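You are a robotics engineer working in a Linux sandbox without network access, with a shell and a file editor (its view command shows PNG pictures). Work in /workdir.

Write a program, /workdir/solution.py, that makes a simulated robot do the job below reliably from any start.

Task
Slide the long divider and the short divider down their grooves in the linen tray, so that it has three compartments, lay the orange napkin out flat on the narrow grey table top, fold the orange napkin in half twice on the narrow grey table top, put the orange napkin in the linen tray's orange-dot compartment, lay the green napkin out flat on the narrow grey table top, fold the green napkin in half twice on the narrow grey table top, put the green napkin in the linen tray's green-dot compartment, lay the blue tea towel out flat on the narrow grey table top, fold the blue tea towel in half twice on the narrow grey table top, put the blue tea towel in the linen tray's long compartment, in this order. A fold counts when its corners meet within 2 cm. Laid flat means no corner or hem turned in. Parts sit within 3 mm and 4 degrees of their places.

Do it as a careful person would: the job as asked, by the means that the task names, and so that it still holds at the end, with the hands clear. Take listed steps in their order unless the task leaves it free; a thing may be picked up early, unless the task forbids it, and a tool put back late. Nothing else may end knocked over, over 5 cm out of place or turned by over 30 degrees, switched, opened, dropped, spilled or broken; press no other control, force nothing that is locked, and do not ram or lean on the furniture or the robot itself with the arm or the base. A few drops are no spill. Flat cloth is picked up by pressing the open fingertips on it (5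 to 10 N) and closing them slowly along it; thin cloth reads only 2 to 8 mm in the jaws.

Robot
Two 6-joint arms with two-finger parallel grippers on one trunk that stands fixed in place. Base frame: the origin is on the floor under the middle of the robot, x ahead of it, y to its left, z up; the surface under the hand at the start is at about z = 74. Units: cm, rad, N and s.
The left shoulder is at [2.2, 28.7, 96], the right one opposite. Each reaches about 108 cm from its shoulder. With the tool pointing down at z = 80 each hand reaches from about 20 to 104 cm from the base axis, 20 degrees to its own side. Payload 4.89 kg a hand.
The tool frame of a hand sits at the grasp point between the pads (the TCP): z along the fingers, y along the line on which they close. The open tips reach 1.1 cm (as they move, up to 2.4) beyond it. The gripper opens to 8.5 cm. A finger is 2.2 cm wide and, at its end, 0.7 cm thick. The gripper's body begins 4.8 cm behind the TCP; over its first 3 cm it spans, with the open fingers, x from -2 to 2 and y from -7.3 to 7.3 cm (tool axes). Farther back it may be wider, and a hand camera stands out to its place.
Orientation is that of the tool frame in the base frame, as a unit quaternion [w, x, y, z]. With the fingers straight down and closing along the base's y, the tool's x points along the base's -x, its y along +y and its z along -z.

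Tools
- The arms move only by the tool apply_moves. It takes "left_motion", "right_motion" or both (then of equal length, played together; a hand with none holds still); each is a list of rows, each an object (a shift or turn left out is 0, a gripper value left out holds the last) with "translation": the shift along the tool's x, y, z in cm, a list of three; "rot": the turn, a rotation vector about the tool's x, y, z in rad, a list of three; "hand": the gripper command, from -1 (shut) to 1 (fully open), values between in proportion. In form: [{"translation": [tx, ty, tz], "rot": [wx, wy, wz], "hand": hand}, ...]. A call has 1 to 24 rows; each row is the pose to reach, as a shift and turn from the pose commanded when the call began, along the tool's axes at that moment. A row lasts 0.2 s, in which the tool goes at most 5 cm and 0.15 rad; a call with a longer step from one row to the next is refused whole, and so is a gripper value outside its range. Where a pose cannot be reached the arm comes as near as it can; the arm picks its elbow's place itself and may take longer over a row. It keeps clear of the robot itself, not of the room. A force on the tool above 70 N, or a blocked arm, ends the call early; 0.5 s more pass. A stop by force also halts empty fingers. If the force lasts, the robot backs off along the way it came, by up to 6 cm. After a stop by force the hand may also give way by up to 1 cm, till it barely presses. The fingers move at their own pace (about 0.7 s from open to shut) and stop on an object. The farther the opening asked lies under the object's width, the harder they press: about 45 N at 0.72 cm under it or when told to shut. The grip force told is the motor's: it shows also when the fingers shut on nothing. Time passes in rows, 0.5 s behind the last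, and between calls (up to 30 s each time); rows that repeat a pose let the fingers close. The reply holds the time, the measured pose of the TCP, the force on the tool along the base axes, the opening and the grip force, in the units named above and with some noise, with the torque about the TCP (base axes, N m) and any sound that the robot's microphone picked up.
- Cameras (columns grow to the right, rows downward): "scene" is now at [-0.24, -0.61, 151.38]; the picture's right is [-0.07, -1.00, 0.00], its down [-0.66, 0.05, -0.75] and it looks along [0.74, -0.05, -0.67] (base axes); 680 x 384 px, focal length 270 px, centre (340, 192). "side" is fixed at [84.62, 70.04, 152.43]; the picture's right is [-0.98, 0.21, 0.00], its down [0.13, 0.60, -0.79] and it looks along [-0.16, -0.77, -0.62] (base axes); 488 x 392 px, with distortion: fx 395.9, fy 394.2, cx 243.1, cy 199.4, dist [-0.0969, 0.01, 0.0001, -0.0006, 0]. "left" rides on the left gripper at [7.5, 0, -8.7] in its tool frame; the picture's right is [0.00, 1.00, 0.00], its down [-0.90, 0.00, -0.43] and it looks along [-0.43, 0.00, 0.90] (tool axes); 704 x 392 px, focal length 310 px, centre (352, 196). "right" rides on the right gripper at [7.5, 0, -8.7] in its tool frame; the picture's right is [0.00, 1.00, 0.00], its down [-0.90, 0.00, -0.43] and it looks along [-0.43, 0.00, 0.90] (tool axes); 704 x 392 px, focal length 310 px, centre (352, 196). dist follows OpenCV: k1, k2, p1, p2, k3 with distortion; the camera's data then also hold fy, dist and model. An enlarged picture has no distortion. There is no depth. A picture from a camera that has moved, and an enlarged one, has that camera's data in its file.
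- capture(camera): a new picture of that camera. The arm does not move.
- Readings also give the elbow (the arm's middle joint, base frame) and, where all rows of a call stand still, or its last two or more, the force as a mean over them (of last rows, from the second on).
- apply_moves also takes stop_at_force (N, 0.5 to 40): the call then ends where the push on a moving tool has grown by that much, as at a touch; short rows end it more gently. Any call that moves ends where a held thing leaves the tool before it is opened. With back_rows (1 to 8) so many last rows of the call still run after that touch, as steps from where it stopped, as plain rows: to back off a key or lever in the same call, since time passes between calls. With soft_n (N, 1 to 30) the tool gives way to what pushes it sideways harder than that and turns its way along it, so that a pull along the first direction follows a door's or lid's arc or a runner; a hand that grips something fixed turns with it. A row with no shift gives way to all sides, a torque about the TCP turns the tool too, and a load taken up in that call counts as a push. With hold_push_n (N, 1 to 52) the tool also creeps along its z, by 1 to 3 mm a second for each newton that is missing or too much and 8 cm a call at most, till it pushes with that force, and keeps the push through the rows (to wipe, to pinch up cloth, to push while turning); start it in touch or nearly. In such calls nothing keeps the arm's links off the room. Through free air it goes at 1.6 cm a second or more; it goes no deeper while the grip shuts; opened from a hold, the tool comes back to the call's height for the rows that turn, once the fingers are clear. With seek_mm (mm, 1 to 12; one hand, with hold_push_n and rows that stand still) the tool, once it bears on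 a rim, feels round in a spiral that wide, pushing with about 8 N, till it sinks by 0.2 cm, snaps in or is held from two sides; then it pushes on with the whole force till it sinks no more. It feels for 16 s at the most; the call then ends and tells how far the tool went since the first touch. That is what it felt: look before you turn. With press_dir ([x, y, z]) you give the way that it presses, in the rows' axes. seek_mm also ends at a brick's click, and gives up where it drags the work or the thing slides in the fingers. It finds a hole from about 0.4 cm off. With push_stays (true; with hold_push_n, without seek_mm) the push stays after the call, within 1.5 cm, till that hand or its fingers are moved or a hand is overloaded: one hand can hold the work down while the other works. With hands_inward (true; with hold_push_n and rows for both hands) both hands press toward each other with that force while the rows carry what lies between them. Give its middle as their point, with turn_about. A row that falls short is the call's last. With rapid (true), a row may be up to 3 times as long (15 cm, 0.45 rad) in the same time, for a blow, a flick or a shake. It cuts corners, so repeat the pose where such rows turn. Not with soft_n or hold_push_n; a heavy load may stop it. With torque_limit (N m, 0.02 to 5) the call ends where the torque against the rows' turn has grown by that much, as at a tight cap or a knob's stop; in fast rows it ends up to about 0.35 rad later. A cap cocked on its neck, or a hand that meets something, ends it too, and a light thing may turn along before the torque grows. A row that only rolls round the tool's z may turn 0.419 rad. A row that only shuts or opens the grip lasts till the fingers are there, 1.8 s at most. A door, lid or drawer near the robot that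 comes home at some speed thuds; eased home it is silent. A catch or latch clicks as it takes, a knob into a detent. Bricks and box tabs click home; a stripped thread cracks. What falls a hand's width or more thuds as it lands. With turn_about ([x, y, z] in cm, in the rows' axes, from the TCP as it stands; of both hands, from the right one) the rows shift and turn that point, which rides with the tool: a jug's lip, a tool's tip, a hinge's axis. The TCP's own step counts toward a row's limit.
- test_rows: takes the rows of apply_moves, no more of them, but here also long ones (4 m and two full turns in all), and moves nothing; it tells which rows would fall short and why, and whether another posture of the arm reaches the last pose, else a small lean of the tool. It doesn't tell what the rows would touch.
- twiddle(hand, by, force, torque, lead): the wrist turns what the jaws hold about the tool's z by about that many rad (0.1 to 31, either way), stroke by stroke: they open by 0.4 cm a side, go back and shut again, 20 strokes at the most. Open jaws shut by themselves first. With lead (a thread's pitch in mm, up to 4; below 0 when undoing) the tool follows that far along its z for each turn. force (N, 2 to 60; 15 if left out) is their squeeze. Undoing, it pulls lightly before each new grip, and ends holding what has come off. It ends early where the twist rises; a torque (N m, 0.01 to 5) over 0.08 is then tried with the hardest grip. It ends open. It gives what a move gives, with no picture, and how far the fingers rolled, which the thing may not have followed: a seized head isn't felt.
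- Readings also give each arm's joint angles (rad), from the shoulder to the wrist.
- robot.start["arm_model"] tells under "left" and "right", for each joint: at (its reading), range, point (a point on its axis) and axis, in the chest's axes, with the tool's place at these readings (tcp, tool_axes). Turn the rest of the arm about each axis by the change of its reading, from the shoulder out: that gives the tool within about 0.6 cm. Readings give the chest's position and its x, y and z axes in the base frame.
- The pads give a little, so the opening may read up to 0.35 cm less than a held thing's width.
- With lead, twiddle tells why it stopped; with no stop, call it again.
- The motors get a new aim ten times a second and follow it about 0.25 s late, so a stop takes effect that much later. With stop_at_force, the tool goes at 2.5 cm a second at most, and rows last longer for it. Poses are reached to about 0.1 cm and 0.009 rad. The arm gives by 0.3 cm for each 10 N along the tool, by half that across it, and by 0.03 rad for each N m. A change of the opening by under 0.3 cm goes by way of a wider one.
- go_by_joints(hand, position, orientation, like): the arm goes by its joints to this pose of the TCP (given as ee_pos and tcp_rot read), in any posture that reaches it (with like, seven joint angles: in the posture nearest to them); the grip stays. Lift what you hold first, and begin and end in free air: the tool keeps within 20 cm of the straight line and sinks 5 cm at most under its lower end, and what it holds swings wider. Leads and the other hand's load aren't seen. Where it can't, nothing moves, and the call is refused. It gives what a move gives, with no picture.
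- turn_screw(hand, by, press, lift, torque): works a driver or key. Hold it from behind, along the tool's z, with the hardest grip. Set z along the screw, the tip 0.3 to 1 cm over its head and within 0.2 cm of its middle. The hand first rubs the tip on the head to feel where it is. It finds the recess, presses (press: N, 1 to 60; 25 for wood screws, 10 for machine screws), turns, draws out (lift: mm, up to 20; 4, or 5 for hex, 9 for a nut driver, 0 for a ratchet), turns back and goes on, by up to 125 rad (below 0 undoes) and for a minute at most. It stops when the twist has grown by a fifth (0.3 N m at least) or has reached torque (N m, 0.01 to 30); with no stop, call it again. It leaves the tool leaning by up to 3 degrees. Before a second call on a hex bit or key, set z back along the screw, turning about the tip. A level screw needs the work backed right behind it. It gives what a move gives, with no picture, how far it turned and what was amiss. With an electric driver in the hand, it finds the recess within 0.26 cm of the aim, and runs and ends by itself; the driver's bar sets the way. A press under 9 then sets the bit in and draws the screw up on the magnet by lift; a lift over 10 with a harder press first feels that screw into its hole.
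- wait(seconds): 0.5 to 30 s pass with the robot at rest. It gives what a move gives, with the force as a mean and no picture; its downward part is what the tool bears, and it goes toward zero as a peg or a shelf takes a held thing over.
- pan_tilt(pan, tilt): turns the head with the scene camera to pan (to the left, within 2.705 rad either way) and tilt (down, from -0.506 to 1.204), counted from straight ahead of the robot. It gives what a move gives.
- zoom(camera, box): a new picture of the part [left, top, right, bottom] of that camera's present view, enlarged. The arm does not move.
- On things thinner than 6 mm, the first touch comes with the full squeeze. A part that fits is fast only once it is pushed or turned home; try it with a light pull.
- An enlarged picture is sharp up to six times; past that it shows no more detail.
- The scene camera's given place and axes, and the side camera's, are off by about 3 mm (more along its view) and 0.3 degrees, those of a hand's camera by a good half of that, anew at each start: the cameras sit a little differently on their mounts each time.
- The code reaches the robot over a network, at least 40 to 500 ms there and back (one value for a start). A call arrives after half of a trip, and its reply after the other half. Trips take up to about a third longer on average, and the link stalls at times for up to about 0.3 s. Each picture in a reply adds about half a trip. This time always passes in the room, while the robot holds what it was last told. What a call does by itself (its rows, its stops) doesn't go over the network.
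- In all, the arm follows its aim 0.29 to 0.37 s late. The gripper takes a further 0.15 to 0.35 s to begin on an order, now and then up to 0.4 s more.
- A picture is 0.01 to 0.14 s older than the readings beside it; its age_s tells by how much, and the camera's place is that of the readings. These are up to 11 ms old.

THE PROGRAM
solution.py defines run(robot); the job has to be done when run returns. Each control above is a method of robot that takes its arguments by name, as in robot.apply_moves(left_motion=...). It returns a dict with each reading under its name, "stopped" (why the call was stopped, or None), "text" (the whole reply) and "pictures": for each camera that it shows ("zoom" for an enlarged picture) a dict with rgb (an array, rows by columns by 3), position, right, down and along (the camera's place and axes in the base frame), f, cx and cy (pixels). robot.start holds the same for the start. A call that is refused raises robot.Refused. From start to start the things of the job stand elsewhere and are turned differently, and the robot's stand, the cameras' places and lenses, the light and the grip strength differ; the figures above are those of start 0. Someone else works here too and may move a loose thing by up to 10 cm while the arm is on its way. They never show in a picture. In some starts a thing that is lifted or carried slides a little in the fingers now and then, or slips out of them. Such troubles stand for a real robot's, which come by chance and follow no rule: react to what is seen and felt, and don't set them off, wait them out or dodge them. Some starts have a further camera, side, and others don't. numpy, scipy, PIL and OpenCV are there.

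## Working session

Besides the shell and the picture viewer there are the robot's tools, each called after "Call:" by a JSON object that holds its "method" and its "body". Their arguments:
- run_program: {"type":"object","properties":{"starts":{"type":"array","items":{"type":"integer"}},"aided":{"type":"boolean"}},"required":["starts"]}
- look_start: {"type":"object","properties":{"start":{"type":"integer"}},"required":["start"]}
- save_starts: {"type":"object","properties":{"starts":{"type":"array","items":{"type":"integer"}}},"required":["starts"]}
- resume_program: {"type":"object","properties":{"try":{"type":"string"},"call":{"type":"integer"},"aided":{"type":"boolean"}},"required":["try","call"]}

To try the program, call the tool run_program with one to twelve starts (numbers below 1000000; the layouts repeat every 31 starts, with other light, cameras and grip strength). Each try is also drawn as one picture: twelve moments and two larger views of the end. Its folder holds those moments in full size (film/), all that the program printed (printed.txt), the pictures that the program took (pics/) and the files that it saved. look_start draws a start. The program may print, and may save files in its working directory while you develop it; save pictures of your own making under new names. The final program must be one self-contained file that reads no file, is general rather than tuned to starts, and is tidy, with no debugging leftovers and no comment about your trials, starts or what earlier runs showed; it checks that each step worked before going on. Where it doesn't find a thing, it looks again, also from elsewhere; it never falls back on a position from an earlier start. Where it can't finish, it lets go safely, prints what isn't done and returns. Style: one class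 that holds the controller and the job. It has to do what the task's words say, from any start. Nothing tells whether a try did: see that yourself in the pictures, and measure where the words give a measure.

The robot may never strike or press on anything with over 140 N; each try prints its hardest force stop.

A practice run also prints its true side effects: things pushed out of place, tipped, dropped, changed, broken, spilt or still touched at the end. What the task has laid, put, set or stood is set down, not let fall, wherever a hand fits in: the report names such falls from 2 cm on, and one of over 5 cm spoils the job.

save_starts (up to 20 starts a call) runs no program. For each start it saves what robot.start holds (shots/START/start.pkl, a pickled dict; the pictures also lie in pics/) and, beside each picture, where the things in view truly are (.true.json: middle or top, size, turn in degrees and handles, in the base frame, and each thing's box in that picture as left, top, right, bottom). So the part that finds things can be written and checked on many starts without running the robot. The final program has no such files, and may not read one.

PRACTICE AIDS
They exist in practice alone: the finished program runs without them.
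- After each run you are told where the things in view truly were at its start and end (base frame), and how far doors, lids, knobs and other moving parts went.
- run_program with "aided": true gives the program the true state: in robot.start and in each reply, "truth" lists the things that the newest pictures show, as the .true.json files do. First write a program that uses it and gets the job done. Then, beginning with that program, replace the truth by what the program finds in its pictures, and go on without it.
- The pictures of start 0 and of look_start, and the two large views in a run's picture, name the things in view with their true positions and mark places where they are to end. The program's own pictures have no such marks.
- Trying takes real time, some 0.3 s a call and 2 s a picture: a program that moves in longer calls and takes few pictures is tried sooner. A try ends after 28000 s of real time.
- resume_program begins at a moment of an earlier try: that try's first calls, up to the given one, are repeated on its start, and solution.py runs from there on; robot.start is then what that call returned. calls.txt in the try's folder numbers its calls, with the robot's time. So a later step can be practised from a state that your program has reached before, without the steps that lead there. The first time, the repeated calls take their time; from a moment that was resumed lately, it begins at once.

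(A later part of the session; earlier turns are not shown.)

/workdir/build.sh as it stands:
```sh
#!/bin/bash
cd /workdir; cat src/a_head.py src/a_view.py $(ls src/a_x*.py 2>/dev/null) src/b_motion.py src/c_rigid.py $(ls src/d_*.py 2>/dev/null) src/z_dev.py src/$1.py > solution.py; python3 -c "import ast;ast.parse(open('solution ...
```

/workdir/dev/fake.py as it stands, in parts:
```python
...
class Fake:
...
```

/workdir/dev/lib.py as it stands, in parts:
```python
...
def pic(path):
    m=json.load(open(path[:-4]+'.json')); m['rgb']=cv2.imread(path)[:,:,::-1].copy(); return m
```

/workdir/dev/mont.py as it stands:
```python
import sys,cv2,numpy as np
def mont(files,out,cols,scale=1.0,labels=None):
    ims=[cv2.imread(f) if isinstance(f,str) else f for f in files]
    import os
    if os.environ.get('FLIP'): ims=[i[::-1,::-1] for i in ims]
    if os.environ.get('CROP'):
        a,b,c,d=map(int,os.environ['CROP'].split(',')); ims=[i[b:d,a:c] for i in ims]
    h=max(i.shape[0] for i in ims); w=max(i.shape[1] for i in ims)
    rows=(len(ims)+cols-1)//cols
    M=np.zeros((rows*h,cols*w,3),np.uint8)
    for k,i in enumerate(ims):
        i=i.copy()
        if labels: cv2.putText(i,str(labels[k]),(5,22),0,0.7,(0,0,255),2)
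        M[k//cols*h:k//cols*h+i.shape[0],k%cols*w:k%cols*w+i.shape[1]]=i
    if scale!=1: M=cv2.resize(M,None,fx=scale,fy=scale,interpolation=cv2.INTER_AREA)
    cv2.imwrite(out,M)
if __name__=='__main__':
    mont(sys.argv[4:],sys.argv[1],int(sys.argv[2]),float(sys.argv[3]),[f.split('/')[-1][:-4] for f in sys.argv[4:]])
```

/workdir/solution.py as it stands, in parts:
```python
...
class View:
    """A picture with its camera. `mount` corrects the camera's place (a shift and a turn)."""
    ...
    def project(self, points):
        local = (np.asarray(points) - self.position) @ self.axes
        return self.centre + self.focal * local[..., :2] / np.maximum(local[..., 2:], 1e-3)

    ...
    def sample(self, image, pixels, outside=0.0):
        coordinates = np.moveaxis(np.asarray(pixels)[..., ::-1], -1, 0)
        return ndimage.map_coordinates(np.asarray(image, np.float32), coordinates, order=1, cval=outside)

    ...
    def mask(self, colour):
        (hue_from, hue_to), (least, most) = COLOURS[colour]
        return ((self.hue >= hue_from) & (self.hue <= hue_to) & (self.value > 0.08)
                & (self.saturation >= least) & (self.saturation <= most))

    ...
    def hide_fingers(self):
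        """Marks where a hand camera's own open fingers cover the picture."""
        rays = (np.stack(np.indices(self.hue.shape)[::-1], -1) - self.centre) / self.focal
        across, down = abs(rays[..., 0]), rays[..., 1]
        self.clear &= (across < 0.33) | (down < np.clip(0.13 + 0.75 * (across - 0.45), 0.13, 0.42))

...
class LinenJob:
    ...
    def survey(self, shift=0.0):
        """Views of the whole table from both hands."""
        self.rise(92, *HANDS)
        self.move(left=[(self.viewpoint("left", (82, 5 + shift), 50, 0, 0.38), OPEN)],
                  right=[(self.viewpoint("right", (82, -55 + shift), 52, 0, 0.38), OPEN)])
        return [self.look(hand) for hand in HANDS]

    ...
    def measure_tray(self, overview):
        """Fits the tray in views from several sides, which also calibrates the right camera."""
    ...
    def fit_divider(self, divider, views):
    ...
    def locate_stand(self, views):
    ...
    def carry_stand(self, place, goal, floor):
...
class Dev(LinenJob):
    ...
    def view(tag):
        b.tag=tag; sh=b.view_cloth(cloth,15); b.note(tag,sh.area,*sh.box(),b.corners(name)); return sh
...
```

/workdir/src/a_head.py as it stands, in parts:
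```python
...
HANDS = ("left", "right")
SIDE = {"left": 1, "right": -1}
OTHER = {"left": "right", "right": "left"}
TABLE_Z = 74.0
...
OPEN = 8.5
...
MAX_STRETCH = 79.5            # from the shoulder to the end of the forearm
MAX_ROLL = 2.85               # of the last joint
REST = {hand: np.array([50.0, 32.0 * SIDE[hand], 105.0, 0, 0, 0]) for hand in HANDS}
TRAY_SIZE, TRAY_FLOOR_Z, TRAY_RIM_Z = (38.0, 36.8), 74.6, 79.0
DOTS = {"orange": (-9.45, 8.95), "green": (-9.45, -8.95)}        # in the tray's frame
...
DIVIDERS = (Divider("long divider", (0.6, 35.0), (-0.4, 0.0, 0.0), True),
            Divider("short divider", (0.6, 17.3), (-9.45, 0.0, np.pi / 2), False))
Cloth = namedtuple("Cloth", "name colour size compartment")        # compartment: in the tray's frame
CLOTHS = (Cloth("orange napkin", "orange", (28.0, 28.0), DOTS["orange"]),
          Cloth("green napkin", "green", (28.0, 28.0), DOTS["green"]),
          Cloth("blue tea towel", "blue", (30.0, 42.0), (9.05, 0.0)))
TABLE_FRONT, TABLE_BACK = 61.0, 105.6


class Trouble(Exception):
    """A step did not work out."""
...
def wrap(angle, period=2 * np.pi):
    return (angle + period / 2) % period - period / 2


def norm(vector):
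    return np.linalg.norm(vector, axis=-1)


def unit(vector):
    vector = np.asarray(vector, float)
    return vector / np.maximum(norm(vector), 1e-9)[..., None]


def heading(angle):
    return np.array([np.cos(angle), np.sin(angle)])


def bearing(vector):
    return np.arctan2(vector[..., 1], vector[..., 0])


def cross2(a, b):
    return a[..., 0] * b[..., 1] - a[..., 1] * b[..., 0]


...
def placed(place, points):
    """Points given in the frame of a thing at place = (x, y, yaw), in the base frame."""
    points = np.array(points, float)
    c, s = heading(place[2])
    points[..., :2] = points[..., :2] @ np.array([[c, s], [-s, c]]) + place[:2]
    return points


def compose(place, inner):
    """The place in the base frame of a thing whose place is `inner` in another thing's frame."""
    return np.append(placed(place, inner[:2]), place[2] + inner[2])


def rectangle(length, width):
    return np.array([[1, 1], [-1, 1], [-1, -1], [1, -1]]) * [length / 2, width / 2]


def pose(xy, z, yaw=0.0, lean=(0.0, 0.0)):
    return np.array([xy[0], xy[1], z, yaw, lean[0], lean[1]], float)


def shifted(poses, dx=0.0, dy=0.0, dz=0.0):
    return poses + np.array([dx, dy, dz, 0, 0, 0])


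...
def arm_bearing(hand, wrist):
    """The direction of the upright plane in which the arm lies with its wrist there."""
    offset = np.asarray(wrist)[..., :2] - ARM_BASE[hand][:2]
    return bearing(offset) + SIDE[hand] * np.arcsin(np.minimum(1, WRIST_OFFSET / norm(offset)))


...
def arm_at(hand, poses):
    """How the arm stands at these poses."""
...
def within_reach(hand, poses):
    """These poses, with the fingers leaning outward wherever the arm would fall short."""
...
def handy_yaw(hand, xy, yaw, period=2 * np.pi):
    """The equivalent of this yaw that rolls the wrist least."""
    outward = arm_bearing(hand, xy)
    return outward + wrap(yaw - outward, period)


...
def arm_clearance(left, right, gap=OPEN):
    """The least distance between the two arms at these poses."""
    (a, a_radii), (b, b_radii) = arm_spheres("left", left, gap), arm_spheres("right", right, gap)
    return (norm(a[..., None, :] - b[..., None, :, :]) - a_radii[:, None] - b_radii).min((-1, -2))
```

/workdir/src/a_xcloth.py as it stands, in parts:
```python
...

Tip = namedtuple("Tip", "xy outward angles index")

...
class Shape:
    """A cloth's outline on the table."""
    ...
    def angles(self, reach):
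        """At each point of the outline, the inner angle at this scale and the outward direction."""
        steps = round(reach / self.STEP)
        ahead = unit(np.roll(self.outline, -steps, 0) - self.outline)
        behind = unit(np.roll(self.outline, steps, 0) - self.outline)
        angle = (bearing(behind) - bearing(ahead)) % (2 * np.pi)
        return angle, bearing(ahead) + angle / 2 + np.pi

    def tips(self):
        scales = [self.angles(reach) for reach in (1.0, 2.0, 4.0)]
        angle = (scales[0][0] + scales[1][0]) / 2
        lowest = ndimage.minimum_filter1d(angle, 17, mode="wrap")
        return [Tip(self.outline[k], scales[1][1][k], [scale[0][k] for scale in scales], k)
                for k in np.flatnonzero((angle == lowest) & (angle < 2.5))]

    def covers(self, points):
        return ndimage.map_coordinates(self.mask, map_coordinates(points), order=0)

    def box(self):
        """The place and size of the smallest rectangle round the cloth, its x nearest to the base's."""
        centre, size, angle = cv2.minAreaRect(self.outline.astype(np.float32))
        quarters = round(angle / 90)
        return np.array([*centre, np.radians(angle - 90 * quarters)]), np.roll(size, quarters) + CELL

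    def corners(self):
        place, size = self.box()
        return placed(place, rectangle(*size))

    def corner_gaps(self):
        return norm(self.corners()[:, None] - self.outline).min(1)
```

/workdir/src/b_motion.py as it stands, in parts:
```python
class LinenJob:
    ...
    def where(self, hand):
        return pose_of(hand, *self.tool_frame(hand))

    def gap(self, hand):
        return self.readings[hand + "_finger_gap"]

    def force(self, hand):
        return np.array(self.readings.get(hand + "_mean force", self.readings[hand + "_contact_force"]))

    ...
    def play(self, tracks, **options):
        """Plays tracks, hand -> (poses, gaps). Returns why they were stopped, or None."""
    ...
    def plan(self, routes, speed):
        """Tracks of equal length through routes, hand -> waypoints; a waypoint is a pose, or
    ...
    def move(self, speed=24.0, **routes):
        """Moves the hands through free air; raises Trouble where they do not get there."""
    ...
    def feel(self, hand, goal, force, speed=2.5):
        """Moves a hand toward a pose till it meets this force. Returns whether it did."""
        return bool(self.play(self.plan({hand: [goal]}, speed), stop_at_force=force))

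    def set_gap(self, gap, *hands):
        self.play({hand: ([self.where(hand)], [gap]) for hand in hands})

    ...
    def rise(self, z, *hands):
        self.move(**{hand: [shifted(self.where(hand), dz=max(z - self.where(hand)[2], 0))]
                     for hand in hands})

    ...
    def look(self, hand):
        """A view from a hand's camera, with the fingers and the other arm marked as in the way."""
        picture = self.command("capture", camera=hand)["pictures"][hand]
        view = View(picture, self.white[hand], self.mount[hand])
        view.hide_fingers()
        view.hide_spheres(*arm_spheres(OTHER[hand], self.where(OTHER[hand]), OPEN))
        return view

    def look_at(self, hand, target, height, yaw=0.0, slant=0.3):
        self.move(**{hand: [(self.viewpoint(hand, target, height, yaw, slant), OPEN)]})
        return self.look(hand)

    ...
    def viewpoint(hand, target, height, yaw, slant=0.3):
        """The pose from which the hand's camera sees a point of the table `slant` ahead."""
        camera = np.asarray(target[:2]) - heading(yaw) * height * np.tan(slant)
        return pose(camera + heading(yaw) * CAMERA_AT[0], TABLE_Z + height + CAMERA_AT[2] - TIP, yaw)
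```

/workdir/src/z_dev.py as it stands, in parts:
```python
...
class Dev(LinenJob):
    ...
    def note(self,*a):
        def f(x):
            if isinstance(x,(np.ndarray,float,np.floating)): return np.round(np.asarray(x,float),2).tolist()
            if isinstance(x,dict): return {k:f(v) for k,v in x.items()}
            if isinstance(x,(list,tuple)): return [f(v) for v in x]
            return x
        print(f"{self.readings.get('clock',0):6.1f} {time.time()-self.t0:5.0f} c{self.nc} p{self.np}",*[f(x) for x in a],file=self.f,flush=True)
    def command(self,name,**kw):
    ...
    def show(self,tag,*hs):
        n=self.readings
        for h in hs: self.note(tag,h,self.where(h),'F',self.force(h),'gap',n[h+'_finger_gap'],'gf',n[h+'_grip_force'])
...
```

```bash
cd /workdir; mkdir -p old; cp src/d_cloth.py old/d_cloth_v1.py; cp src/a_xcloth.py old/a_xcloth_v1.py
python3 - <<'EOF'
s=open('src/a_head.py').read()
s=s.replace('"orange", (28.0, 28.0)','"orange", (27.3, 27.3)').replace('"green", (28.0, 28.0)','"green", (27.3, 27.3)').replace('(30.0, 42.0)','(30.0, 44.0)')
s=s.replace('''TABLE_FRONT, TABLE_BACK = 61.0, 105.6
''','''TABLE_FRONT, TABLE_BACK = 61.0, 105.6
PINCH_GAP, PINCH_DEPTH = 4.5, 3.2     # the opening, and how much of a cloth's edge it takes
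OVERHANG, HEM_GRIP_X = 3.2, 60.2      # a hem juts out over the table's front, where it is gripped
''')
open('src/a_head.py','w').write(s)

s=open('src/a_xcloth.py').read()
s=s.replace('Tip = namedtuple("Tip", "xy outward angles index")','Spot = namedtuple("Spot", "xy inward")                 # a point of a cloth\'s outline\nHold = namedtuple("Hold", "score spots hem")           # two spots to lift a cloth by')
a=s.index("    def tips(self):"); b=s.index("    def covers(")
s=s[:a]+'''    def tips(self):
        """The outline's pointed places: index -> how much each is like a corner of the cloth."""
        close, middle, wide = (self.angles(reach)[0] for reach in (1.0, 2.0, 4.0))
        angle = (close + middle) / 2
        lowest = ndimage.minimum_filter1d(angle, 17, mode="wrap")
        likeness = np.exp(-((close - 1.75) / 0.5) ** 2 - ((middle - 1.6) / 0.5) ** 2 - ((wide - 1.55) / 0.8) ** 2)
        return {k: likeness[k] for k in np.flatnonzero((angle == lowest) & (angle < 2.4))}

    def stretch(self, first, last):
        """The outline from one index anticlockwise to another."""
        return np.roll(self.outline, -first, 0)[:(last - first) % len(self.outline) + 1]

    def swerve(self, first, last):
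        """How far the outline strays from the straight line between two indices; dents count less."""
        points = self.stretch(first, last)
        offsets = cross2(points - points[0], unit(points[-1] - points[0]))
        return max(offsets.max(), -0.6 * offsets.min())

    def holds(self, longest, laid):
        """Pairs of spots to lift the cloth by, best first. Best are two corners joined by a hem.
        If the cloth has been laid away from the robot, its corners are those that trailed."""
        count, tips = len(self.outline), self.tips()
        outward = self.angles(2.0)[1]
        depth = self.outline[:, 0].max() - self.outline[:, 0]
        worth = {k: 0.3 + 0.3 * likeness for k, likeness in tips.items()}
        if laid:
            trailing = np.clip(depth / depth.max() * 1.6 - 0.3, 0, 1) * np.clip(1.2 - np.cos(outward), 0, 2) / 2
            worth = {k: (0.15 + trailing[k]) * (0.45 + 0.55 * likeness) for k, likeness in tips.items()}
        pairs = list(combinations(tips, 2))
        for k, way in product(tips, (1, -1)):
            ends = [(k + way * steps) % count for steps in range(52, round(longest / self.STEP), 8)]
            pairs += [(k, end) for end in ends if self.swerve(*(k, end)[::way]) < 0.9][-1::-3]
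        holds = []
        for pair in pairs:
            first, last = sorted(pair)
            if last - first > count / 2:
                first, last = last, first
            chord = self.outline[last] - self.outline[first]
            if not 13 < norm(chord) < longest + 2.5:
                continue
            swerve, worths = self.swerve(first, last), [worth.get(k, 0) for k in (first, last)]
            straight = np.clip(1.4 - swerve / 2.5, 0, 1)
            score = sum(worths) + (1.5 * straight * max(worths) + 1) * min(norm(chord) / longest, 1)
            spots = []
            for k, way in ((first, 1), (last, -1)):
                if swerve < 1.2 and (k not in tips or tips[k] > 0.5):
                    spots.append(Spot(self.outline[k] + way * 1.3 * unit(chord), bearing(chord) + np.pi / 2))
                else:
                    spots.append(Spot(self.outline[k], outward[k] + np.pi))
            hem = swerve < 1.0 and min(tips.get(k, 0) for k in pair) > 0.45 and norm(chord) > longest - 3
            holds.append(Hold(score, spots, self.outline[[first, last]] if hem else None))
        return sorted(holds, key=lambda hold: -hold.score)

'''+s[b:]
s+='''
    def is_flat(self, size):
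        """Whether the outline is the whole rectangle of a cloth of this size."""
        found = self.box()[1]
        return (np.all(np.sort(found) > np.sort(size) - 1.3) and self.area > 0.94 * found.prod()
                and self.corner_gaps().max() < 1.3)

    def cloth_corners(self):
        """The outline's own corners: far left, near left, near right, far right."""
        place = self.box()[0]
        diagonals = placed([0, 0, place[2]], rectangle(1, 1))
        return self.outline[(self.outline @ diagonals.T).argmax(0)] + 0.35 * diagonals


def hanging_length(view, colour, hands):
    """How far a cloth hangs down from these hand poses, or None where it is not seen."""
    x, y, z = np.mean(hands, 0)[:3]
    across, down = np.meshgrid(np.arange(-26, 26, 0.4), np.arange(2, 56, 0.4))
    points = np.stack([np.full_like(down, x), y + across, z - down], -1)
    labels, count = ndimage.label(view.sample(view.mask(colour), view.project(points)) > 0.5)
    sizes = np.bincount(labels.ravel())[1:]
    return down[labels == 1 + sizes.argmax()].max() if count and sizes.max() > 300 else None


def tip_rise(gap):
    """How much shorter the fingers are at this opening than when shut."""
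    return 5.68 - np.sqrt(32.66 - (gap / 2 - 0.6) ** 2)


def pinch_pose(hand, spot, depth=PINCH_DEPTH, thickness=0.1):
    """The pose with one finger on a cloth's edge and the other beside it on the table."""
    inward = heading(spot.inward)
    middle = spot.xy + inward * (depth - PINCH_GAP / 2)
    return pose(middle, TABLE_Z, handy_yaw(hand, middle, spot.inward + np.pi / 2, np.pi),
                inward * (thickness + 0.08) / PINCH_GAP)


def fold_route(start, end, z):
    """The poses along which an edge is turned over without dragging the cloth, but for the last."""
    whole = norm(end[:2] - start[:2])
    route = []
    for run, height in ((0.5, 2.2), (whole / 2 - 2.5, whole / 2 - 0.5), (whole / 2 + 1.5, whole / 2 - 1),
                        (whole - 3, 4.0)):
        route.append(start + (end - start) * run / whole)
        route[-1][2] = z + height
        route[-1][3:] = start[3:] + (end - start)[3:] * min(1.7 * run / whole, 1)
    return route
'''
open('src/a_xcloth.py','w').write(s)
EOF
cat > src/d_cloth.py <<'EOF'

    # ------------------------------------------------------------ handling cloth

    def view_cloth(self, cloth, y):
        """The shape of a cloth that lies near this y."""
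        y = np.clip(y, -25, 15)
        self.move(**{hand: [shifted(self.where(hand), dz=max(81 - self.where(hand)[2], 0)),
                            (self.viewpoint(hand, (79, y + 13 * SIDE[hand]), 47, 0, 0.4), OPEN)]
                     for hand in HANDS})
        return Shape([self.look(hand) for hand in HANDS], cloth.colour)

    def holding(self):
        """The hands that have cloth in their fingers."""
        return [hand for hand in HANDS if 0.07 < self.gap(hand) < 2.4]

    def step_aside(self, hand):
        self.move(**{hand: [(shifted(REST[hand], dy=12 * SIDE[hand]), OPEN)]})

    def pinch(self, grasps, gap=PINCH_GAP):
        """Presses the open fingers down at these poses and closes them along the cloth."""
        low = {hand: shifted(grasp, dz=0.8 - tip_rise(gap)) for hand, grasp in grasps.items()}
        self.move(**{hand: [(shifted(near, dz=6), gap), shifted(near, dz=2)] for hand, near in low.items()})
        self.play(self.plan({hand: [near] for hand, near in low.items()}, 10))
        if self.play({hand: ([near] * 6, [gap] * 5 + [0]) for hand, near in low.items()}, hold_push_n=7):
            self.set_gap(0, *grasps)
        self.show("pinch", *grasps)

    def slide(self, strokes):
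        """Drags a cloth along the table under shut finger tips: hand -> (from, to)."""
        starts = {hand: within_reach(hand, pose(start, TABLE_Z + 0.7, 0.3 * -SIDE[hand]))
                  for hand, (start, _) in strokes.items()}
        self.move(**{hand: [(shifted(start, dz=5), 0), start] for hand, start in starts.items()})
        count = int(max(norm(end - start) for start, end in strokes.values()) / 1.6) + 1
        parts = np.concatenate([np.zeros(4), np.linspace(0, 1, count + 1)[1:]])
        self.play({hand: ([shifted(starts[hand], *part * (end - start)) for part in parts], [None] * len(parts))
                   for hand, (start, end) in strokes.items()}, hold_push_n=4)

    def move_heap(self, hand, shape, goal, floor=TABLE_Z):
        grasp = within_reach(hand, pose(shape.centre, TABLE_Z + 0.3, arm_bearing(hand, shape.centre)))
        self.move(**{hand: [(shifted(grasp, dz=10), 6), shifted(grasp, dz=2.5)]})
        self.feel(hand, grasp, 5)
        self.set_gap(0, hand)
        put = pose(goal, floor + 3, arm_bearing(hand, np.array(goal)))
        self.move(**{hand: [shifted(grasp, dz=24), shifted(put, dz=21), put]})
        self.set_gap(6, hand)
        self.rise(90, hand)

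    # ------------------------------------------------------------ laying out flat

    @staticmethod
    def route_is_safe(routes):
        """Whether the hands can go through these poses together."""
        fine = np.linspace(0, 1, 6)[:, None, None]
        poses = {}
        for hand, route in routes.items():
            route = np.array(route)
            poses[hand] = within_reach(hand, (route[:-1] + fine * np.diff(route, axis=0)).reshape(-1, 6))
            if abs(arm_at(hand, poses[hand]).roll).max() > MAX_ROLL:
                return False
        return arm_clearance(poses["left"], poses["right"], PINCH_GAP).min() > 1

    def plan_lift(self, spots, cloth, y):
        """Routes from pinching two spots to where the cloth hangs between the hands, or None."""
        options = []
        for order in (spots, spots[::-1]):
            grasps = {hand: pinch_pose(hand, spot) for hand, spot in zip(HANDS, order)}
            chord, middle = (grasps["left"] - grasps["right"])[:2], (grasps["left"] + grasps["right"])[:2] / 2
            turn = wrap(np.pi / 2 - bearing(chord))
            if abs(turn) > 2.1 or any(arm_at(hand, grasp).stretch > MAX_STRETCH or grasp[0] < TABLE_FRONT + 1
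                                      for hand, grasp in grasps.items()):
                continue
            for flips in product((-np.pi, 0, np.pi), repeat=2):
                routes = {}
                for (hand, grasp), flip in zip(grasps.items(), flips):
                    grasp = grasp + [0, 0, 0, flip, 0, 0]
                    routes[hand] = [grasp, shifted(grasp, dz=9)] + [
                        pose(middle + part * ([TABLE_FRONT + 7, y] - middle)
                             + SIDE[hand] * heading(bearing(chord) + part * turn) * norm(chord) / 2,
                             TABLE_Z + np.hypot(*cloth.size) * (0.35 + 0.6 * part), grasp[3] + part * turn)
                        for part in (0.5, 1)]
                rolls = [abs(waypoint[3] - arm_bearing(hand, waypoint))
                         for hand, route in routes.items() for waypoint in route]
                if max(rolls) < MAX_ROLL:
                    options.append((abs(turn) + 0.2 * np.mean(rolls), routes))
        for _, routes in sorted(options, key=lambda option: option[0]):
            laid = {hand: route + [shifted(route[-1], dx=22, dz=TABLE_Z - route[-1][2])]
                    for hand, route in routes.items()}
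            if self.route_is_safe(laid):
                return routes
        return None

    def spread(self, routes, cloth, y, widest):
        """Lifts a gripped cloth along these routes, stretches it and lays it out away from the robot."""
        self.play(self.plan({hand: route[:1] for hand, route in routes.items()}, 15))
        hands = self.holding()
        self.show("lifted", *routes)
        if len(hands) == 2:
            self.play(self.plan({hand: route[1:] for hand, route in routes.items()}, 24))
        if len(self.holding()) == 2:
            room = max(widest - (self.where("left") - self.where("right"))[1], 0.2) / 2
            taut = self.play(self.plan({hand: [shifted(routes[hand][-1], dy=SIDE[hand] * room)] for hand in HANDS}, 2.2),
                             stop_at_force=2.5)
            self.note("stretched", bool(taut), (self.where("left") - self.where("right"))[1], [self.gap(h) for h in HANDS], [self.force(h)[1] for h in HANDS])
        return self.lay(cloth, y)

    def lay(self, cloth, y):
        """Draws a hanging cloth over the table's front edge till it lies on the table, and lets go."""
        hands, top = self.holding(), TABLE_Z + 0.95 * np.hypot(*cloth.size)
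        if not hands:
            return False
        width = (self.where("left") - self.where("right"))[1] - 0.5 if len(hands) == 2 else 0
        if len(hands) == 1:
            self.rise(92, *HANDS)
            self.step_aside(OTHER[hands[0]])
        hung = {hand: pose((TABLE_FRONT + 7, y + SIDE[hand] * width / 2), top, self.where(hand)[3]) for hand in hands}
        if len(hands) == 1:
            self.play(self.plan({hand: [shifted(self.where(hand), dz=10), hung[hand]] for hand in hands}, 24))
        self.tag = "hang"
        length = hanging_length(self.look_ahead(), cloth.colour, list(hung.values())) or min(cloth.size)
        self.tag = ""
        end = min(TABLE_FRONT + 4.5 + length, TABLE_BACK - 5)
        self.note("lay", hands, width, length, end)
        path = [(TABLE_FRONT - 3, top - TABLE_Z - 2), (TABLE_FRONT - 3, max(length - 9, 8)),
                (TABLE_FRONT + 0.4 * length, 0.25 * length), (end - 3, 2.5), (end, 0.9)]
        stopped = self.play(self.plan({hand: [pose((x, start[1]), TABLE_Z + z, start[3]) for x, z in path]
                                       for hand, start in hung.items()}, 20))
        if stopped and len(self.holding()) == 1 < len(hands):
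            return self.lay(cloth, y)
        self.set_gap(5, *hands)
        return True

    def bring_hem_forward(self, hem, y):
        """Slides a cloth till this hem (left corner, right corner) juts out over the table's front."""
        width = norm(hem[0] - hem[1])
        place = np.append(hem.mean(0), bearing(hem[0] - hem[1]) - np.pi / 2)
        goal = np.array([TABLE_FRONT - OVERHANG, y, 0])
        self.slide({hand: (placed(place, (5.5, SIDE[hand] * (width / 2 - 2.2))),
                           placed(goal, (5.5, SIDE[hand] * (width / 2 - 2.0)))) for hand in HANDS})

    def grip_hem(self, corners):
        """Grips the two corners (left, right) that jut out over the table's front."""
        grasps = {hand: pose((HEM_GRIP_X, corner[1] - 1.3 * SIDE[hand]), TABLE_Z + 0.45, -SIDE[hand] * np.pi / 2, (0.9, 0))
                  for hand, corner in zip(HANDS, corners)}
        self.move(**{hand: [(shifted(grasp, dx=-5, dz=6), 7.5), shifted(grasp, dx=-4), grasp]
                     for hand, grasp in grasps.items()})
        self.set_gap(0, *HANDS)
        self.show("hem", *HANDS)
        return grasps

    def near_corners(self, cloth, y, hem):
        """Brings a hem over the table's front. Returns the cloth's corners then."""
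        for _ in range(3):
            self.bring_hem_forward(hem, y)
            self.tag = "forward"; shape = self.view_cloth(cloth, y); self.tag = ""
            corners = shape.cloth_corners()
            hem = corners[1:3]
            self.note("forward", corners, self.corners(cloth.name))
            if np.all(abs(hem[:, 0] - TABLE_FRONT + OVERHANG) < 1.0):
                return corners
            if hem[:, 0].min() < TABLE_FRONT - OVERHANG - 1:
                break
        raise Trouble(f"the {cloth.name}'s hem does not come to the table's edge")

    def flatten(self, cloth, y, at):
        """Lifts and lays a cloth till it lies flat with a long hem toward the robot. Returns its shape."""
        laid, longest = False, max(cloth.size)
        widest = np.hypot(*cloth.size)
        for attempt in range(12):
            self.tag = "state"; shape = self.view_cloth(cloth, at); self.tag = ""
            at = shape.centre[1]
            self.note("STATE", attempt, shape.area, shape.box()[1], shape.corner_gaps(), self.corners(cloth.name))
            if shape.is_flat(cloth.size) and shape.box()[1][1] > longest - 2:
                return shape
            self.budget()
            holds = shape.holds(longest, laid)
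            self.draw(shape, holds)
            for hold in holds[:40]:
                if hold.hem is not None and abs(wrap(bearing(hold.hem[0] - hold.hem[1]) - np.pi / 2)) < 0.7:
                    self.note("clean", hold.score, hold.hem)
                    grasps = self.grip_hem(self.near_corners(cloth, y, hold.hem)[1:3])
                    routes = {hand: [shifted(grasp, dx=1, dz=5),
                                     pose((TABLE_FRONT + 7, grasp[1]), TABLE_Z + 0.95 * widest, grasp[3])]
                              for hand, grasp in grasps.items()}
                    laid = self.spread(routes, cloth, y, longest + 1)
                    break
                routes = self.plan_lift(hold.spots, cloth, y)
                if routes:
                    self.note("hold", hold.score, [spot.xy for spot in hold.spots])
                    self.pinch({hand: route[0] for hand, route in routes.items()})
                    laid = self.spread({hand: route[1:] for hand, route in routes.items()}, cloth, y, widest)
                    break
            else:
                hand = "left" if at > y else "right"
                self.note("grab", hand)
                self.step_aside(OTHER[hand])
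                self.pinch({hand: within_reach(hand, pose(shape.centre, TABLE_Z, arm_bearing(hand, shape.centre)))}, 6)
                self.rise(84, hand)
                laid = self.lay(cloth, y)
            at = y if laid else at
        raise Trouble(f"the {cloth.name} does not come flat")

    # ------------------------------------------------------------ folding

    def fold_away(self, cloth, shape, y):
        """Folds a flat cloth's near hem on to its far one."""
        corners = self.near_corners(cloth, y, shape.cloth_corners()[1:3])
        grasps = self.grip_hem(corners[1:3])
        ends = {}
        for hand, near, far in zip(HANDS, corners[1:3], corners[[0, 3]]):
            ends[hand] = pose(far + (grasps[hand][:2] - near) * [-1, 1] - [0.2, 0], TABLE_Z + 1.0, grasps[hand][3])
        self.move(speed=14, **{hand: fold_route(grasps[hand], ends[hand], TABLE_Z) for hand in HANDS})
        self.tag = "f1over"; self.peek(0, 0, "left"); self.peek(0, 0, "right")
        self.move(speed=10, **{hand: [ends[hand]] for hand in HANDS})
        self.show("f1", *HANDS)
        self.set_gap(5, *HANDS)
        self.rise(79, *HANDS)
        self.tag = "f1after"; self.peek(0, 0, "left"); self.peek(0, 0, "right"); self.tag = ""

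    def fold_across(self, cloth, shape):
        """Folds a once folded cloth's one end on to its other."""
        corners = shape.cloth_corners()
        hand = "left" if shape.centre[1] > 0 else "right"
        ends = [0.58 * corners[0] + 0.42 * corners[1], 0.58 * corners[3] + 0.42 * corners[2]][::SIDE[hand]]
        inward = bearing(ends[1] - ends[0])
        grasp = pinch_pose(hand, Spot(ends[0], inward), 3.0, 0.25)
        self.step_aside(OTHER[hand])
        self.pinch({hand: grasp})
        self.tag = "f2pinch"; self.peek(0, 0, hand)
        end = pose(ends[1] - heading(inward) * 3.0, TABLE_Z + 1.3, grasp[3])
        start = pose(ends[0] + heading(inward) * 3.0, TABLE_Z, grasp[3])
        route = fold_route(start, end, TABLE_Z)
        route[0] = shifted(grasp, *heading(inward), dz=3)
        self.move(speed=14, **{hand: route})
        self.show("f2", hand)
        self.tag = "f2over"; self.peek(0, 0, hand); self.peek([*shape.centre, 76], 14)
        self.move(speed=10, **{hand: [end]})
        self.set_gap(6.5, hand)
        self.rise(82, hand)
        self.tag = "f2after"; self.peek(0, 0, hand); self.tag = ""
EOF
python3 - <<'EOF'
s=open('/workdir/src/b_motion.py').read()
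s=s.replace('''    def look_at(self''','''    def look_ahead(self):
        """A view from the head."""
        picture = self.command("capture", camera="scene")["pictures"]["scene"]
        return View(picture, self.white["scene"], self.mount["scene"])

    def look_at(self''')
open('/workdir/src/b_motion.py','w').write(s)
s=open('/workdir/src/z_dev.py').read()
s+='''
class OutOfTime(Exception): pass
def _budget(self):
    if time.time()-self.t0>getattr(self,'limit',1e9): raise OutOfTime()
Dev.budget=_budget
def top_image(view,y0,half=32,res=0.125):
    X,Y=np.meshgrid(np.arange(108,54,-res),np.arange(y0+half,y0-half,-res),indexing='ij')
    P=view.project(np.stack([X,Y,np.full_like(X,74.3)],-1)).astype(np.float32)
    return np.clip(cv2.remap(view.rgb,P[...,0],P[...,1],cv2.INTER_CUBIC)[:,:,::-1]*255,0,255).astype(np.uint8)
def _draw(self,shape,holds,name=None):
    y0=shape.centre[1]; im=np.ascontiguousarray(top_image(shape.views[0],y0))
    px=lambda p:(int((y0+32-p[1])*8),int((108-p[0])*8))
    for k,l in shape.tips().items():
        cv2.circle(im,px(shape.outline[k]),3,(0,0,255),-1); cv2.putText(im,'%.1f'%l,px(shape.outline[k]+[1,-1]),0,0.5,(0,0,160),1)
    for n,h in list(enumerate(holds[:2]))[::-1]:
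        cv2.line(im,px(h.spots[0].xy),px(h.spots[1].xy),[(255,0,255),(255,255,0)][n],1)
    self.last_drawn=(im,px,name or f'top{self.np:03d}.png'); cv2.imwrite(self.last_drawn[2],im)
Dev.draw=_draw
_pinch=Dev.pinch
def _pinch2(self,grasps,*a):
    if getattr(self,'last_drawn',None):
        im,px,n=self.last_drawn; self.last_drawn=None
        for g in grasps.values():
            d=heading(g[3]+np.pi/2)*2.25; cv2.line(im,px(g[:2]+d),px(g[:2]-d),(0,255,255),3)
        cv2.imwrite(n,im)
    return _pinch(self,grasps,*a)
Dev.pinch=_pinch2
'''
open('/workdir/src/z_dev.py','w').write(s)
EOF
cat > src/e11.py <<'EOF'
ORDER=[0,1,2,3,4,8,13,14,16,5,6,11]
def run(robot):
    b=Dev(robot); b.limit=1150
    n=ORDER.index(b.layout) if b.layout in ORDER else 0
    cloth=CLOTHS[[0,2,0,2,1,2,0,2,1,0,2,0][n]]
    b.note('variant',cloth.name)
    try:
        views=b.survey()
        b.move(left=[REST['left']])
        b.measure_tray(views[1])
        for d in DIVIDERS:
            b.fit_divider(d,views)
            b.note('TRUTH',[(b.T[n]['centre'],b.T[n]['yaw'],b.T[n]['tilt']) for n in ('linen tray',d.name)])
            views=[b.look_at('right',(75,-20),45,0,0.25)]
        b.carry_stand(b.locate_stand(views),compose(b.tray,(8,0,0)),TRAY_FLOOR_Z)
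        views=b.survey()
        edge=placed(b.tray,rectangle(*TRAY_SIZE))[:,1].max()
        sh={c.colour:Shape(views,c.colour) for c in CLOTHS}
        if cloth.colour!='orange':
            b.move_heap('right',sh['orange'],placed(b.tray,DOTS['orange']),TRAY_FLOOR_Z)
        if cloth.colour=='blue':
            b.step_aside('left')
            b.move_heap('right',sh['green'],placed(b.tray,DOTS['green']),TRAY_FLOOR_Z)
        if cloth.colour!='blue' or n>4:
            b.move_heap('left',sh['blue'],(95,edge+67)); at=edge+67
        if cloth.colour!='blue' or n<=4: at=sh[cloth.colour].centre[1]
        y=edge+{'orange':25,'green':32,'blue':39}[cloth.colour]
        b.command('pan_tilt',pan=float(np.arctan2(y,68)),tilt=0.72)
        shape=b.flatten(cloth,y,at)
        b.draw(shape,[]); b.last_drawn=None
        b.fold_away(cloth,shape,y)
        b.tag='fold1'; shape=b.view_cloth(cloth,y); b.note('FOLD1',shape.area,*shape.box(),shape.corner_gaps(),b.corners(cloth.name)); b.draw(shape,[])
        b.fold_across(cloth,shape)
        b.tag='fold2'; shape=b.view_cloth(cloth,y); b.note('FOLD2',shape.area,*shape.box(),shape.corner_gaps(),b.corners(cloth.name)); b.draw(shape,[])
    except Exception:
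        b.note(traceback.format_exc())
EOF
./build.sh e11; cat > /tmp/t.py <<'EOF'
import sys; sys.path.insert(0,'/workdir/dev')
import fake,importlib.util,os,numpy as np,glob,time,cv2
sp=importlib.util.spec_from_file_location('sol','/workdir/solution.py'); m=importlib.util.module_from_spec(sp); sp.loader.exec_module(m)
os.makedirs('/tmp/fake',exist_ok=True); os.chdir('/tmp/fake')
from lib import pic
from mont import mont
def shape(run,p,col):
    V=[]
    for n in (p-1,p):
        P=pic(glob.glob(f'/workdir/runs/{run}/p{n:03d}*.png')[0]); v=m.View(P,np.array(P['white'],np.float32),np.array(P['mount'])); v.hide_fingers(); V.append(v)
    return m.Shape(V,col)
if __name__=='__main__':
  f=fake.Fake(14); b=m.Dev(f); files=[]
  for run,p,col,laid in [('013_start14',2,'green',0),('013_start14',6,'green',1),('013_start14',10,'green',1),('013_start293',6,'green',1),('013_start293',10,'green',1),('012_start16',2,'blue',0),('012_start16',6,'blue',1),('012_start16',10,'blue',1),('012_start48',6,'blue',1),('012_start48',18,'blue',1),('012_start47',10,'blue',1),('012_start17',6,'blue',1)]:
    sh=shape(run,p,col); c=[c for c in m.CLOTHS if c.colour==col][0]
    t=time.time(); H=sh.holds(max(c.size),laid); b.draw(sh,H,f'{run}_{p}.png'); files.append(f'{run}_{p}.png'); t1=time.time()
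    for i,h in enumerate(H[:40]):
        r=b.plan_lift(h.spots,c,5)
        if r: b.pinch({k:v[0] for k,v in r.items()}); b.spread({k:v[1:] for k,v in r.items()},c,5,40); b.view_cloth=None; b.move(**{h:[m.shifted(m.REST[h],dx=10)] for h in m.HANDS}); break
    print(run,p,len(H),i,round(h.score,2),h.hem is not None,'%.2f %.2f'%(t1-t,time.time()-t1),sh.is_flat(c.size))
  mont(files,'/tmp/m.png',4,0.8)
EOF
python3 /tmp/t.py
```

```text
013_start14 2 12 0 1.92 False 0.02 0.07 False
013_start14 6 8 1 2.38 False 0.02 0.06 False
013_start14 10 8 7 0.78 False 0.02 0.01 False
013_start293 6 16 0 4.06 False 0.02 0.06 False
013_start293 10 16 0 2.85 False 0.02 0.06 False
012_start16 2 11 8 1.02 False 0.02 0.07 False
012_start16 6 27 0 2.96 False 0.02 0.06 False
012_start16 10 15 0 2.89 False 0.02 0.07 False
012_start48 6 19 0 2.73 False 0.02 0.06 False
012_start48 18 18 17 0.48 False 0.02 0.01 False
012_start47 10 13 2 2.76 False 0.02 0.06 False
012_start17 6 20 19 0.4 False 0.02 0.01 False
```

View /tmp/m.png

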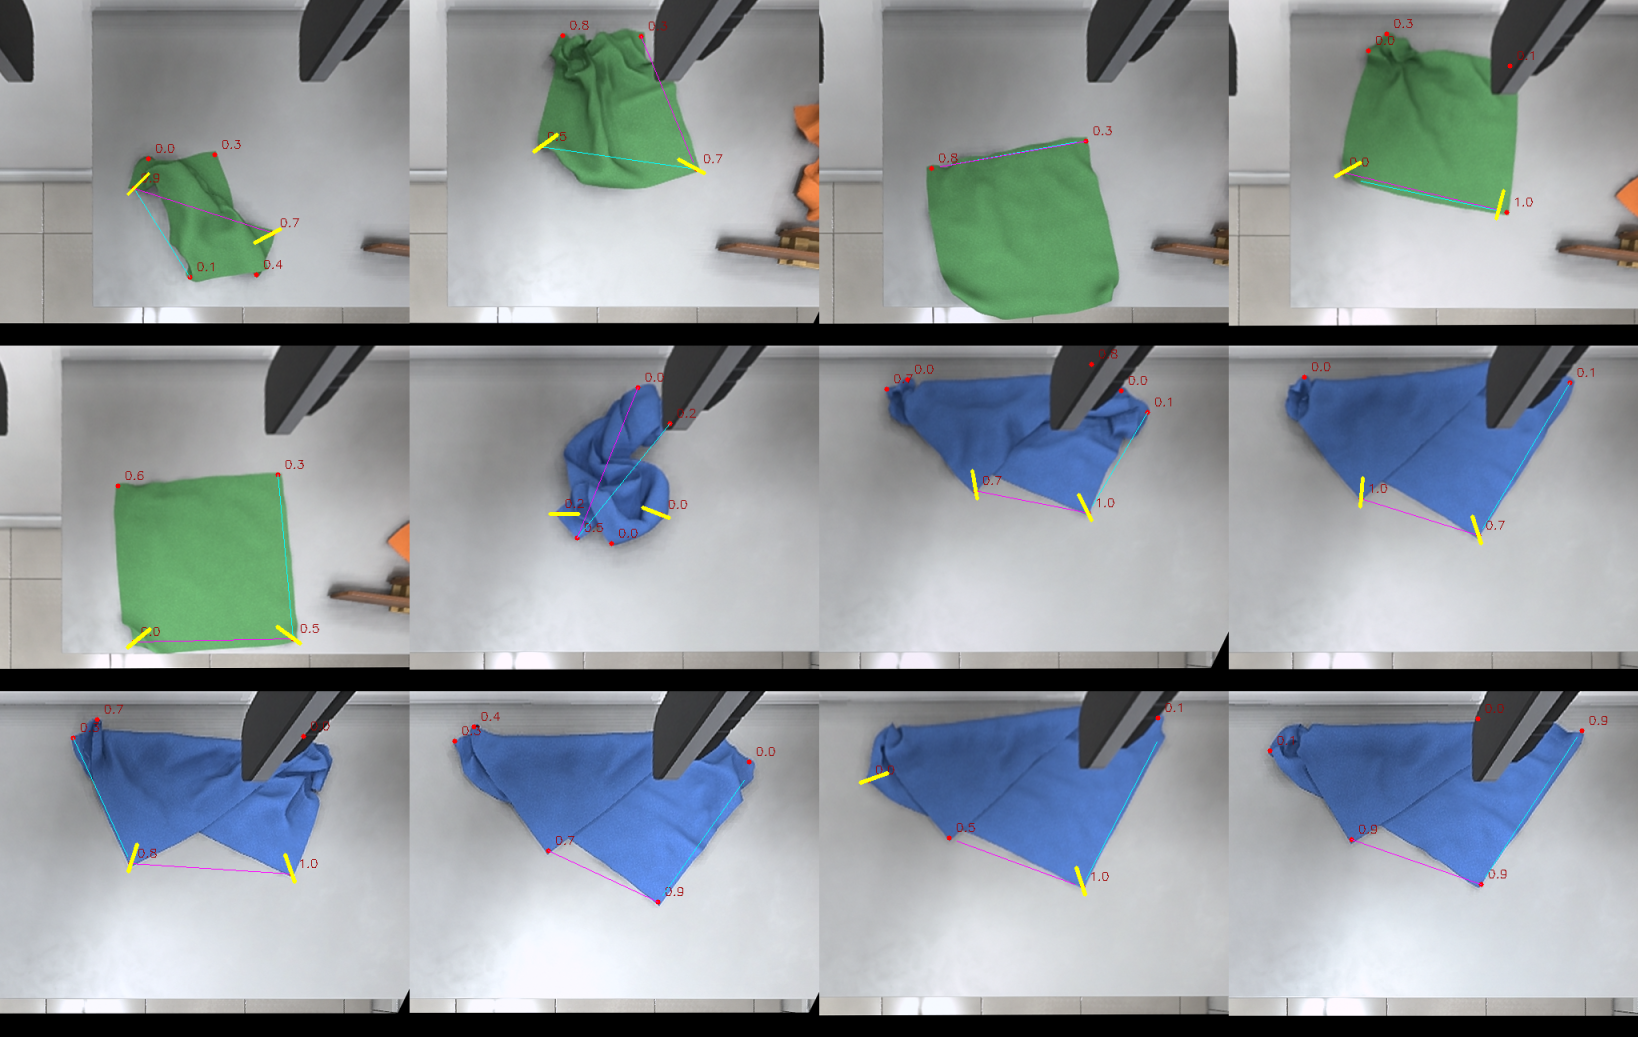

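```bash
cd /workdir; python3 - <<'EOF'
s=open('src/a_xcloth.py').read()
a=s.index("    def tips(self):"); b=s.index("    def covers(")
s=s[:a]+'''    def tips(self):
        """The outline's pointed places: index -> how much each is like a corner of the cloth."""
        close, middle, wide = (self.angles(reach)[0] for reach in (1.0, 2.0, 4.0))
        angle = (close + middle + wide) / 3
        lowest = ndimage.minimum_filter1d(angle, 25, mode="wrap")
        likeness = np.exp(-(np.maximum(close - 2.0, 0) / 0.3) ** 2 - ((middle - 1.7) / 0.5) ** 2
                          - ((wide - 1.6) / 0.8) ** 2)
        return {k: likeness[k] for k in np.flatnonzero((angle == lowest) & (angle < 2.65))}

    def stretch(self, first, last):
        """The outline from one index anticlockwise to another."""
        return np.roll(self.outline, -first, 0)[:(last - first) % len(self.outline) + 1]

    def swerve(self, first, last):
        """How far the outline strays from the straight line between two indices; dents count less."""
        points = self.stretch(first, last)
        offsets = cross2(points - points[0], unit(points[-1] - points[0]))
        return max(offsets.max(), -0.6 * offsets.min())

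    def holds(self, longest, laid):
        """Pairs of spots to lift the cloth by, best first. Best are two corners joined by a hem.
        If the cloth has been laid away from the robot, its corners are the tips that trailed."""
        count, tips = len(self.outline), self.tips()
        outward = self.angles(2.0)[1]
        depth = self.outline[:, 0].max() - self.outline[:, 0]
        worth = {k: 0.1 + 0.3 * likeness for k, likeness in tips.items()}
        if laid:
            trailing = np.clip(depth / depth.max() * 1.8 - 0.3, 0, 1) * np.clip(1.0 - np.cos(outward), 0, 1.4) / 1.4
            worth = {k: (0.1 + trailing[k]) * (0.4 + 0.6 * likeness) for k, likeness in tips.items()}
        pairs = list(combinations(tips, 2))
        for k, way in product(tips, (1, -1)):
            ends = [(k + way * steps) % count for steps in range(52, round(longest / self.STEP), 8)]
            pairs += [(k, end) for end in ends if self.swerve(*(k, end)[::way]) < 0.9][-1::-3]
        holds = []
        for pair in pairs:
            first, last = sorted(pair)
            if last - first > count / 2:
                first, last = last, first
            chord = self.outline[last] - self.outline[first]
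            if not 13 < norm(chord) < longest + 2.5:
                continue
            span, swerve = min(norm(chord) / longest, 1), self.swerve(first, last)
            score, spots = span, []
            for k, way in ((first, 1), (last, -1)):
                hem = self.outline[(k + way * 32) % count] - self.outline[k]
                aligned = np.clip(1.35 - abs(wrap(bearing(hem) - bearing(way * chord))) / 0.6, 0, 1)
                score += worth.get(k, 0) * (0.2 + aligned * (0.5 + 1.5 * span))
                if aligned > 0.8 and tips.get(k, 1) > 0.6:
                    spots.append(Spot(self.outline[k] + 1.3 * unit(hem), bearing(way * hem) + np.pi / 2))
                else:
                    spots.append(Spot(self.outline[k], outward[k] + np.pi))
            whole = swerve < 1.0 and min(tips.get(k, 0) for k in pair) > 0.5 and norm(chord) > longest - 3
            holds.append(Hold(score, spots, self.outline[[first, last]] if whole else None))
        return sorted(holds, key=lambda hold: -hold.score)

'''+s[b:]
open('src/a_xcloth.py','w').write(s)
EOF
./build.sh e11; python3 /tmp/t.py; cd /tmp; python3 - <<'EOF'
import sys; sys.argv=['x']; sys.path.insert(0,'/tmp')
from t import *
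for run,p,col in [('013_start293',10,'green'),('013_start14',10,'green'),('012_start16',10,'blue')]:
    sh=shape(run,p,col); A=[sh.angles(r)[0] for r in (1,2,4)]
    print(run,[(np.round(sh.outline[k],0).tolist(),[round(float(a[k]),2) for a in A],round(float(l),2)) for k,l in sh.tips().items()])
EOF
```

```text
013_start14 2 12 1 1.75 False 0.02 0.07 False
013_start14 6 11 0 3.22 False 0.02 0.06 False
013_start14 10 10 9 0.72 False 0.02 0.01 False
013_start293 6 16 0 4.4 False 0.02 0.06 False
013_start293 10 20 0 3.68 False 0.02 0.06 False
012_start16 2 20 9 0.62 False 0.02 0.07 False
012_start16 6 25 2 3.02 False 0.02 0.06 False
012_start16 10 27 2 2.89 False 0.02 0.06 False
012_start48 6 23 3 2.85 False 0.02 0.06 False
012_start48 18 28 2 2.93 False 0.02 0.06 False
012_start47 10 20 0 3.46 False 0.02 0.06 False
012_start17 6 38 37 0.35 False 0.03 0.01 False
013_start293 [([62.0, 3.0], [1.91, 1.97, 1.84], 0.68), ([88.0, 6.0], [2.14, 1.98, 1.73], 0.58), ([86.0, 31.0], [2.03, 1.76, 1.7], 0.96), ([65.0, 30.0], [2.42, 2.43, 2.73], 0.0), ([62.0, 28.0], [2.43, 2.24, 2.46], 0.01)]
013_start14 [([61.0, 5.0], [2.35, 2.5, 2.4], 0.01), ([86.0, 8.0], [2.22, 1.89, 1.69], 0.51), ([82.0, 32.0], [1.94, 1.63, 1.82], 0.91)]
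012_start16 [([102.0, -20.0], [2.32, 1.99, 1.73], 0.22), ([106.0, -10.0], [2.61, 2.56, 2.65], 0.0), ([103.0, 21.0], [2.14, 2.29, 2.21], 0.11), ([97.0, 24.0], [2.71, 2.38, 2.31], 0.0), ([84.0, 12.0], [1.82, 1.63, 1.65], 0.97), ([78.0, -6.0], [2.01, 1.73, 1.68], 0.99)]
```

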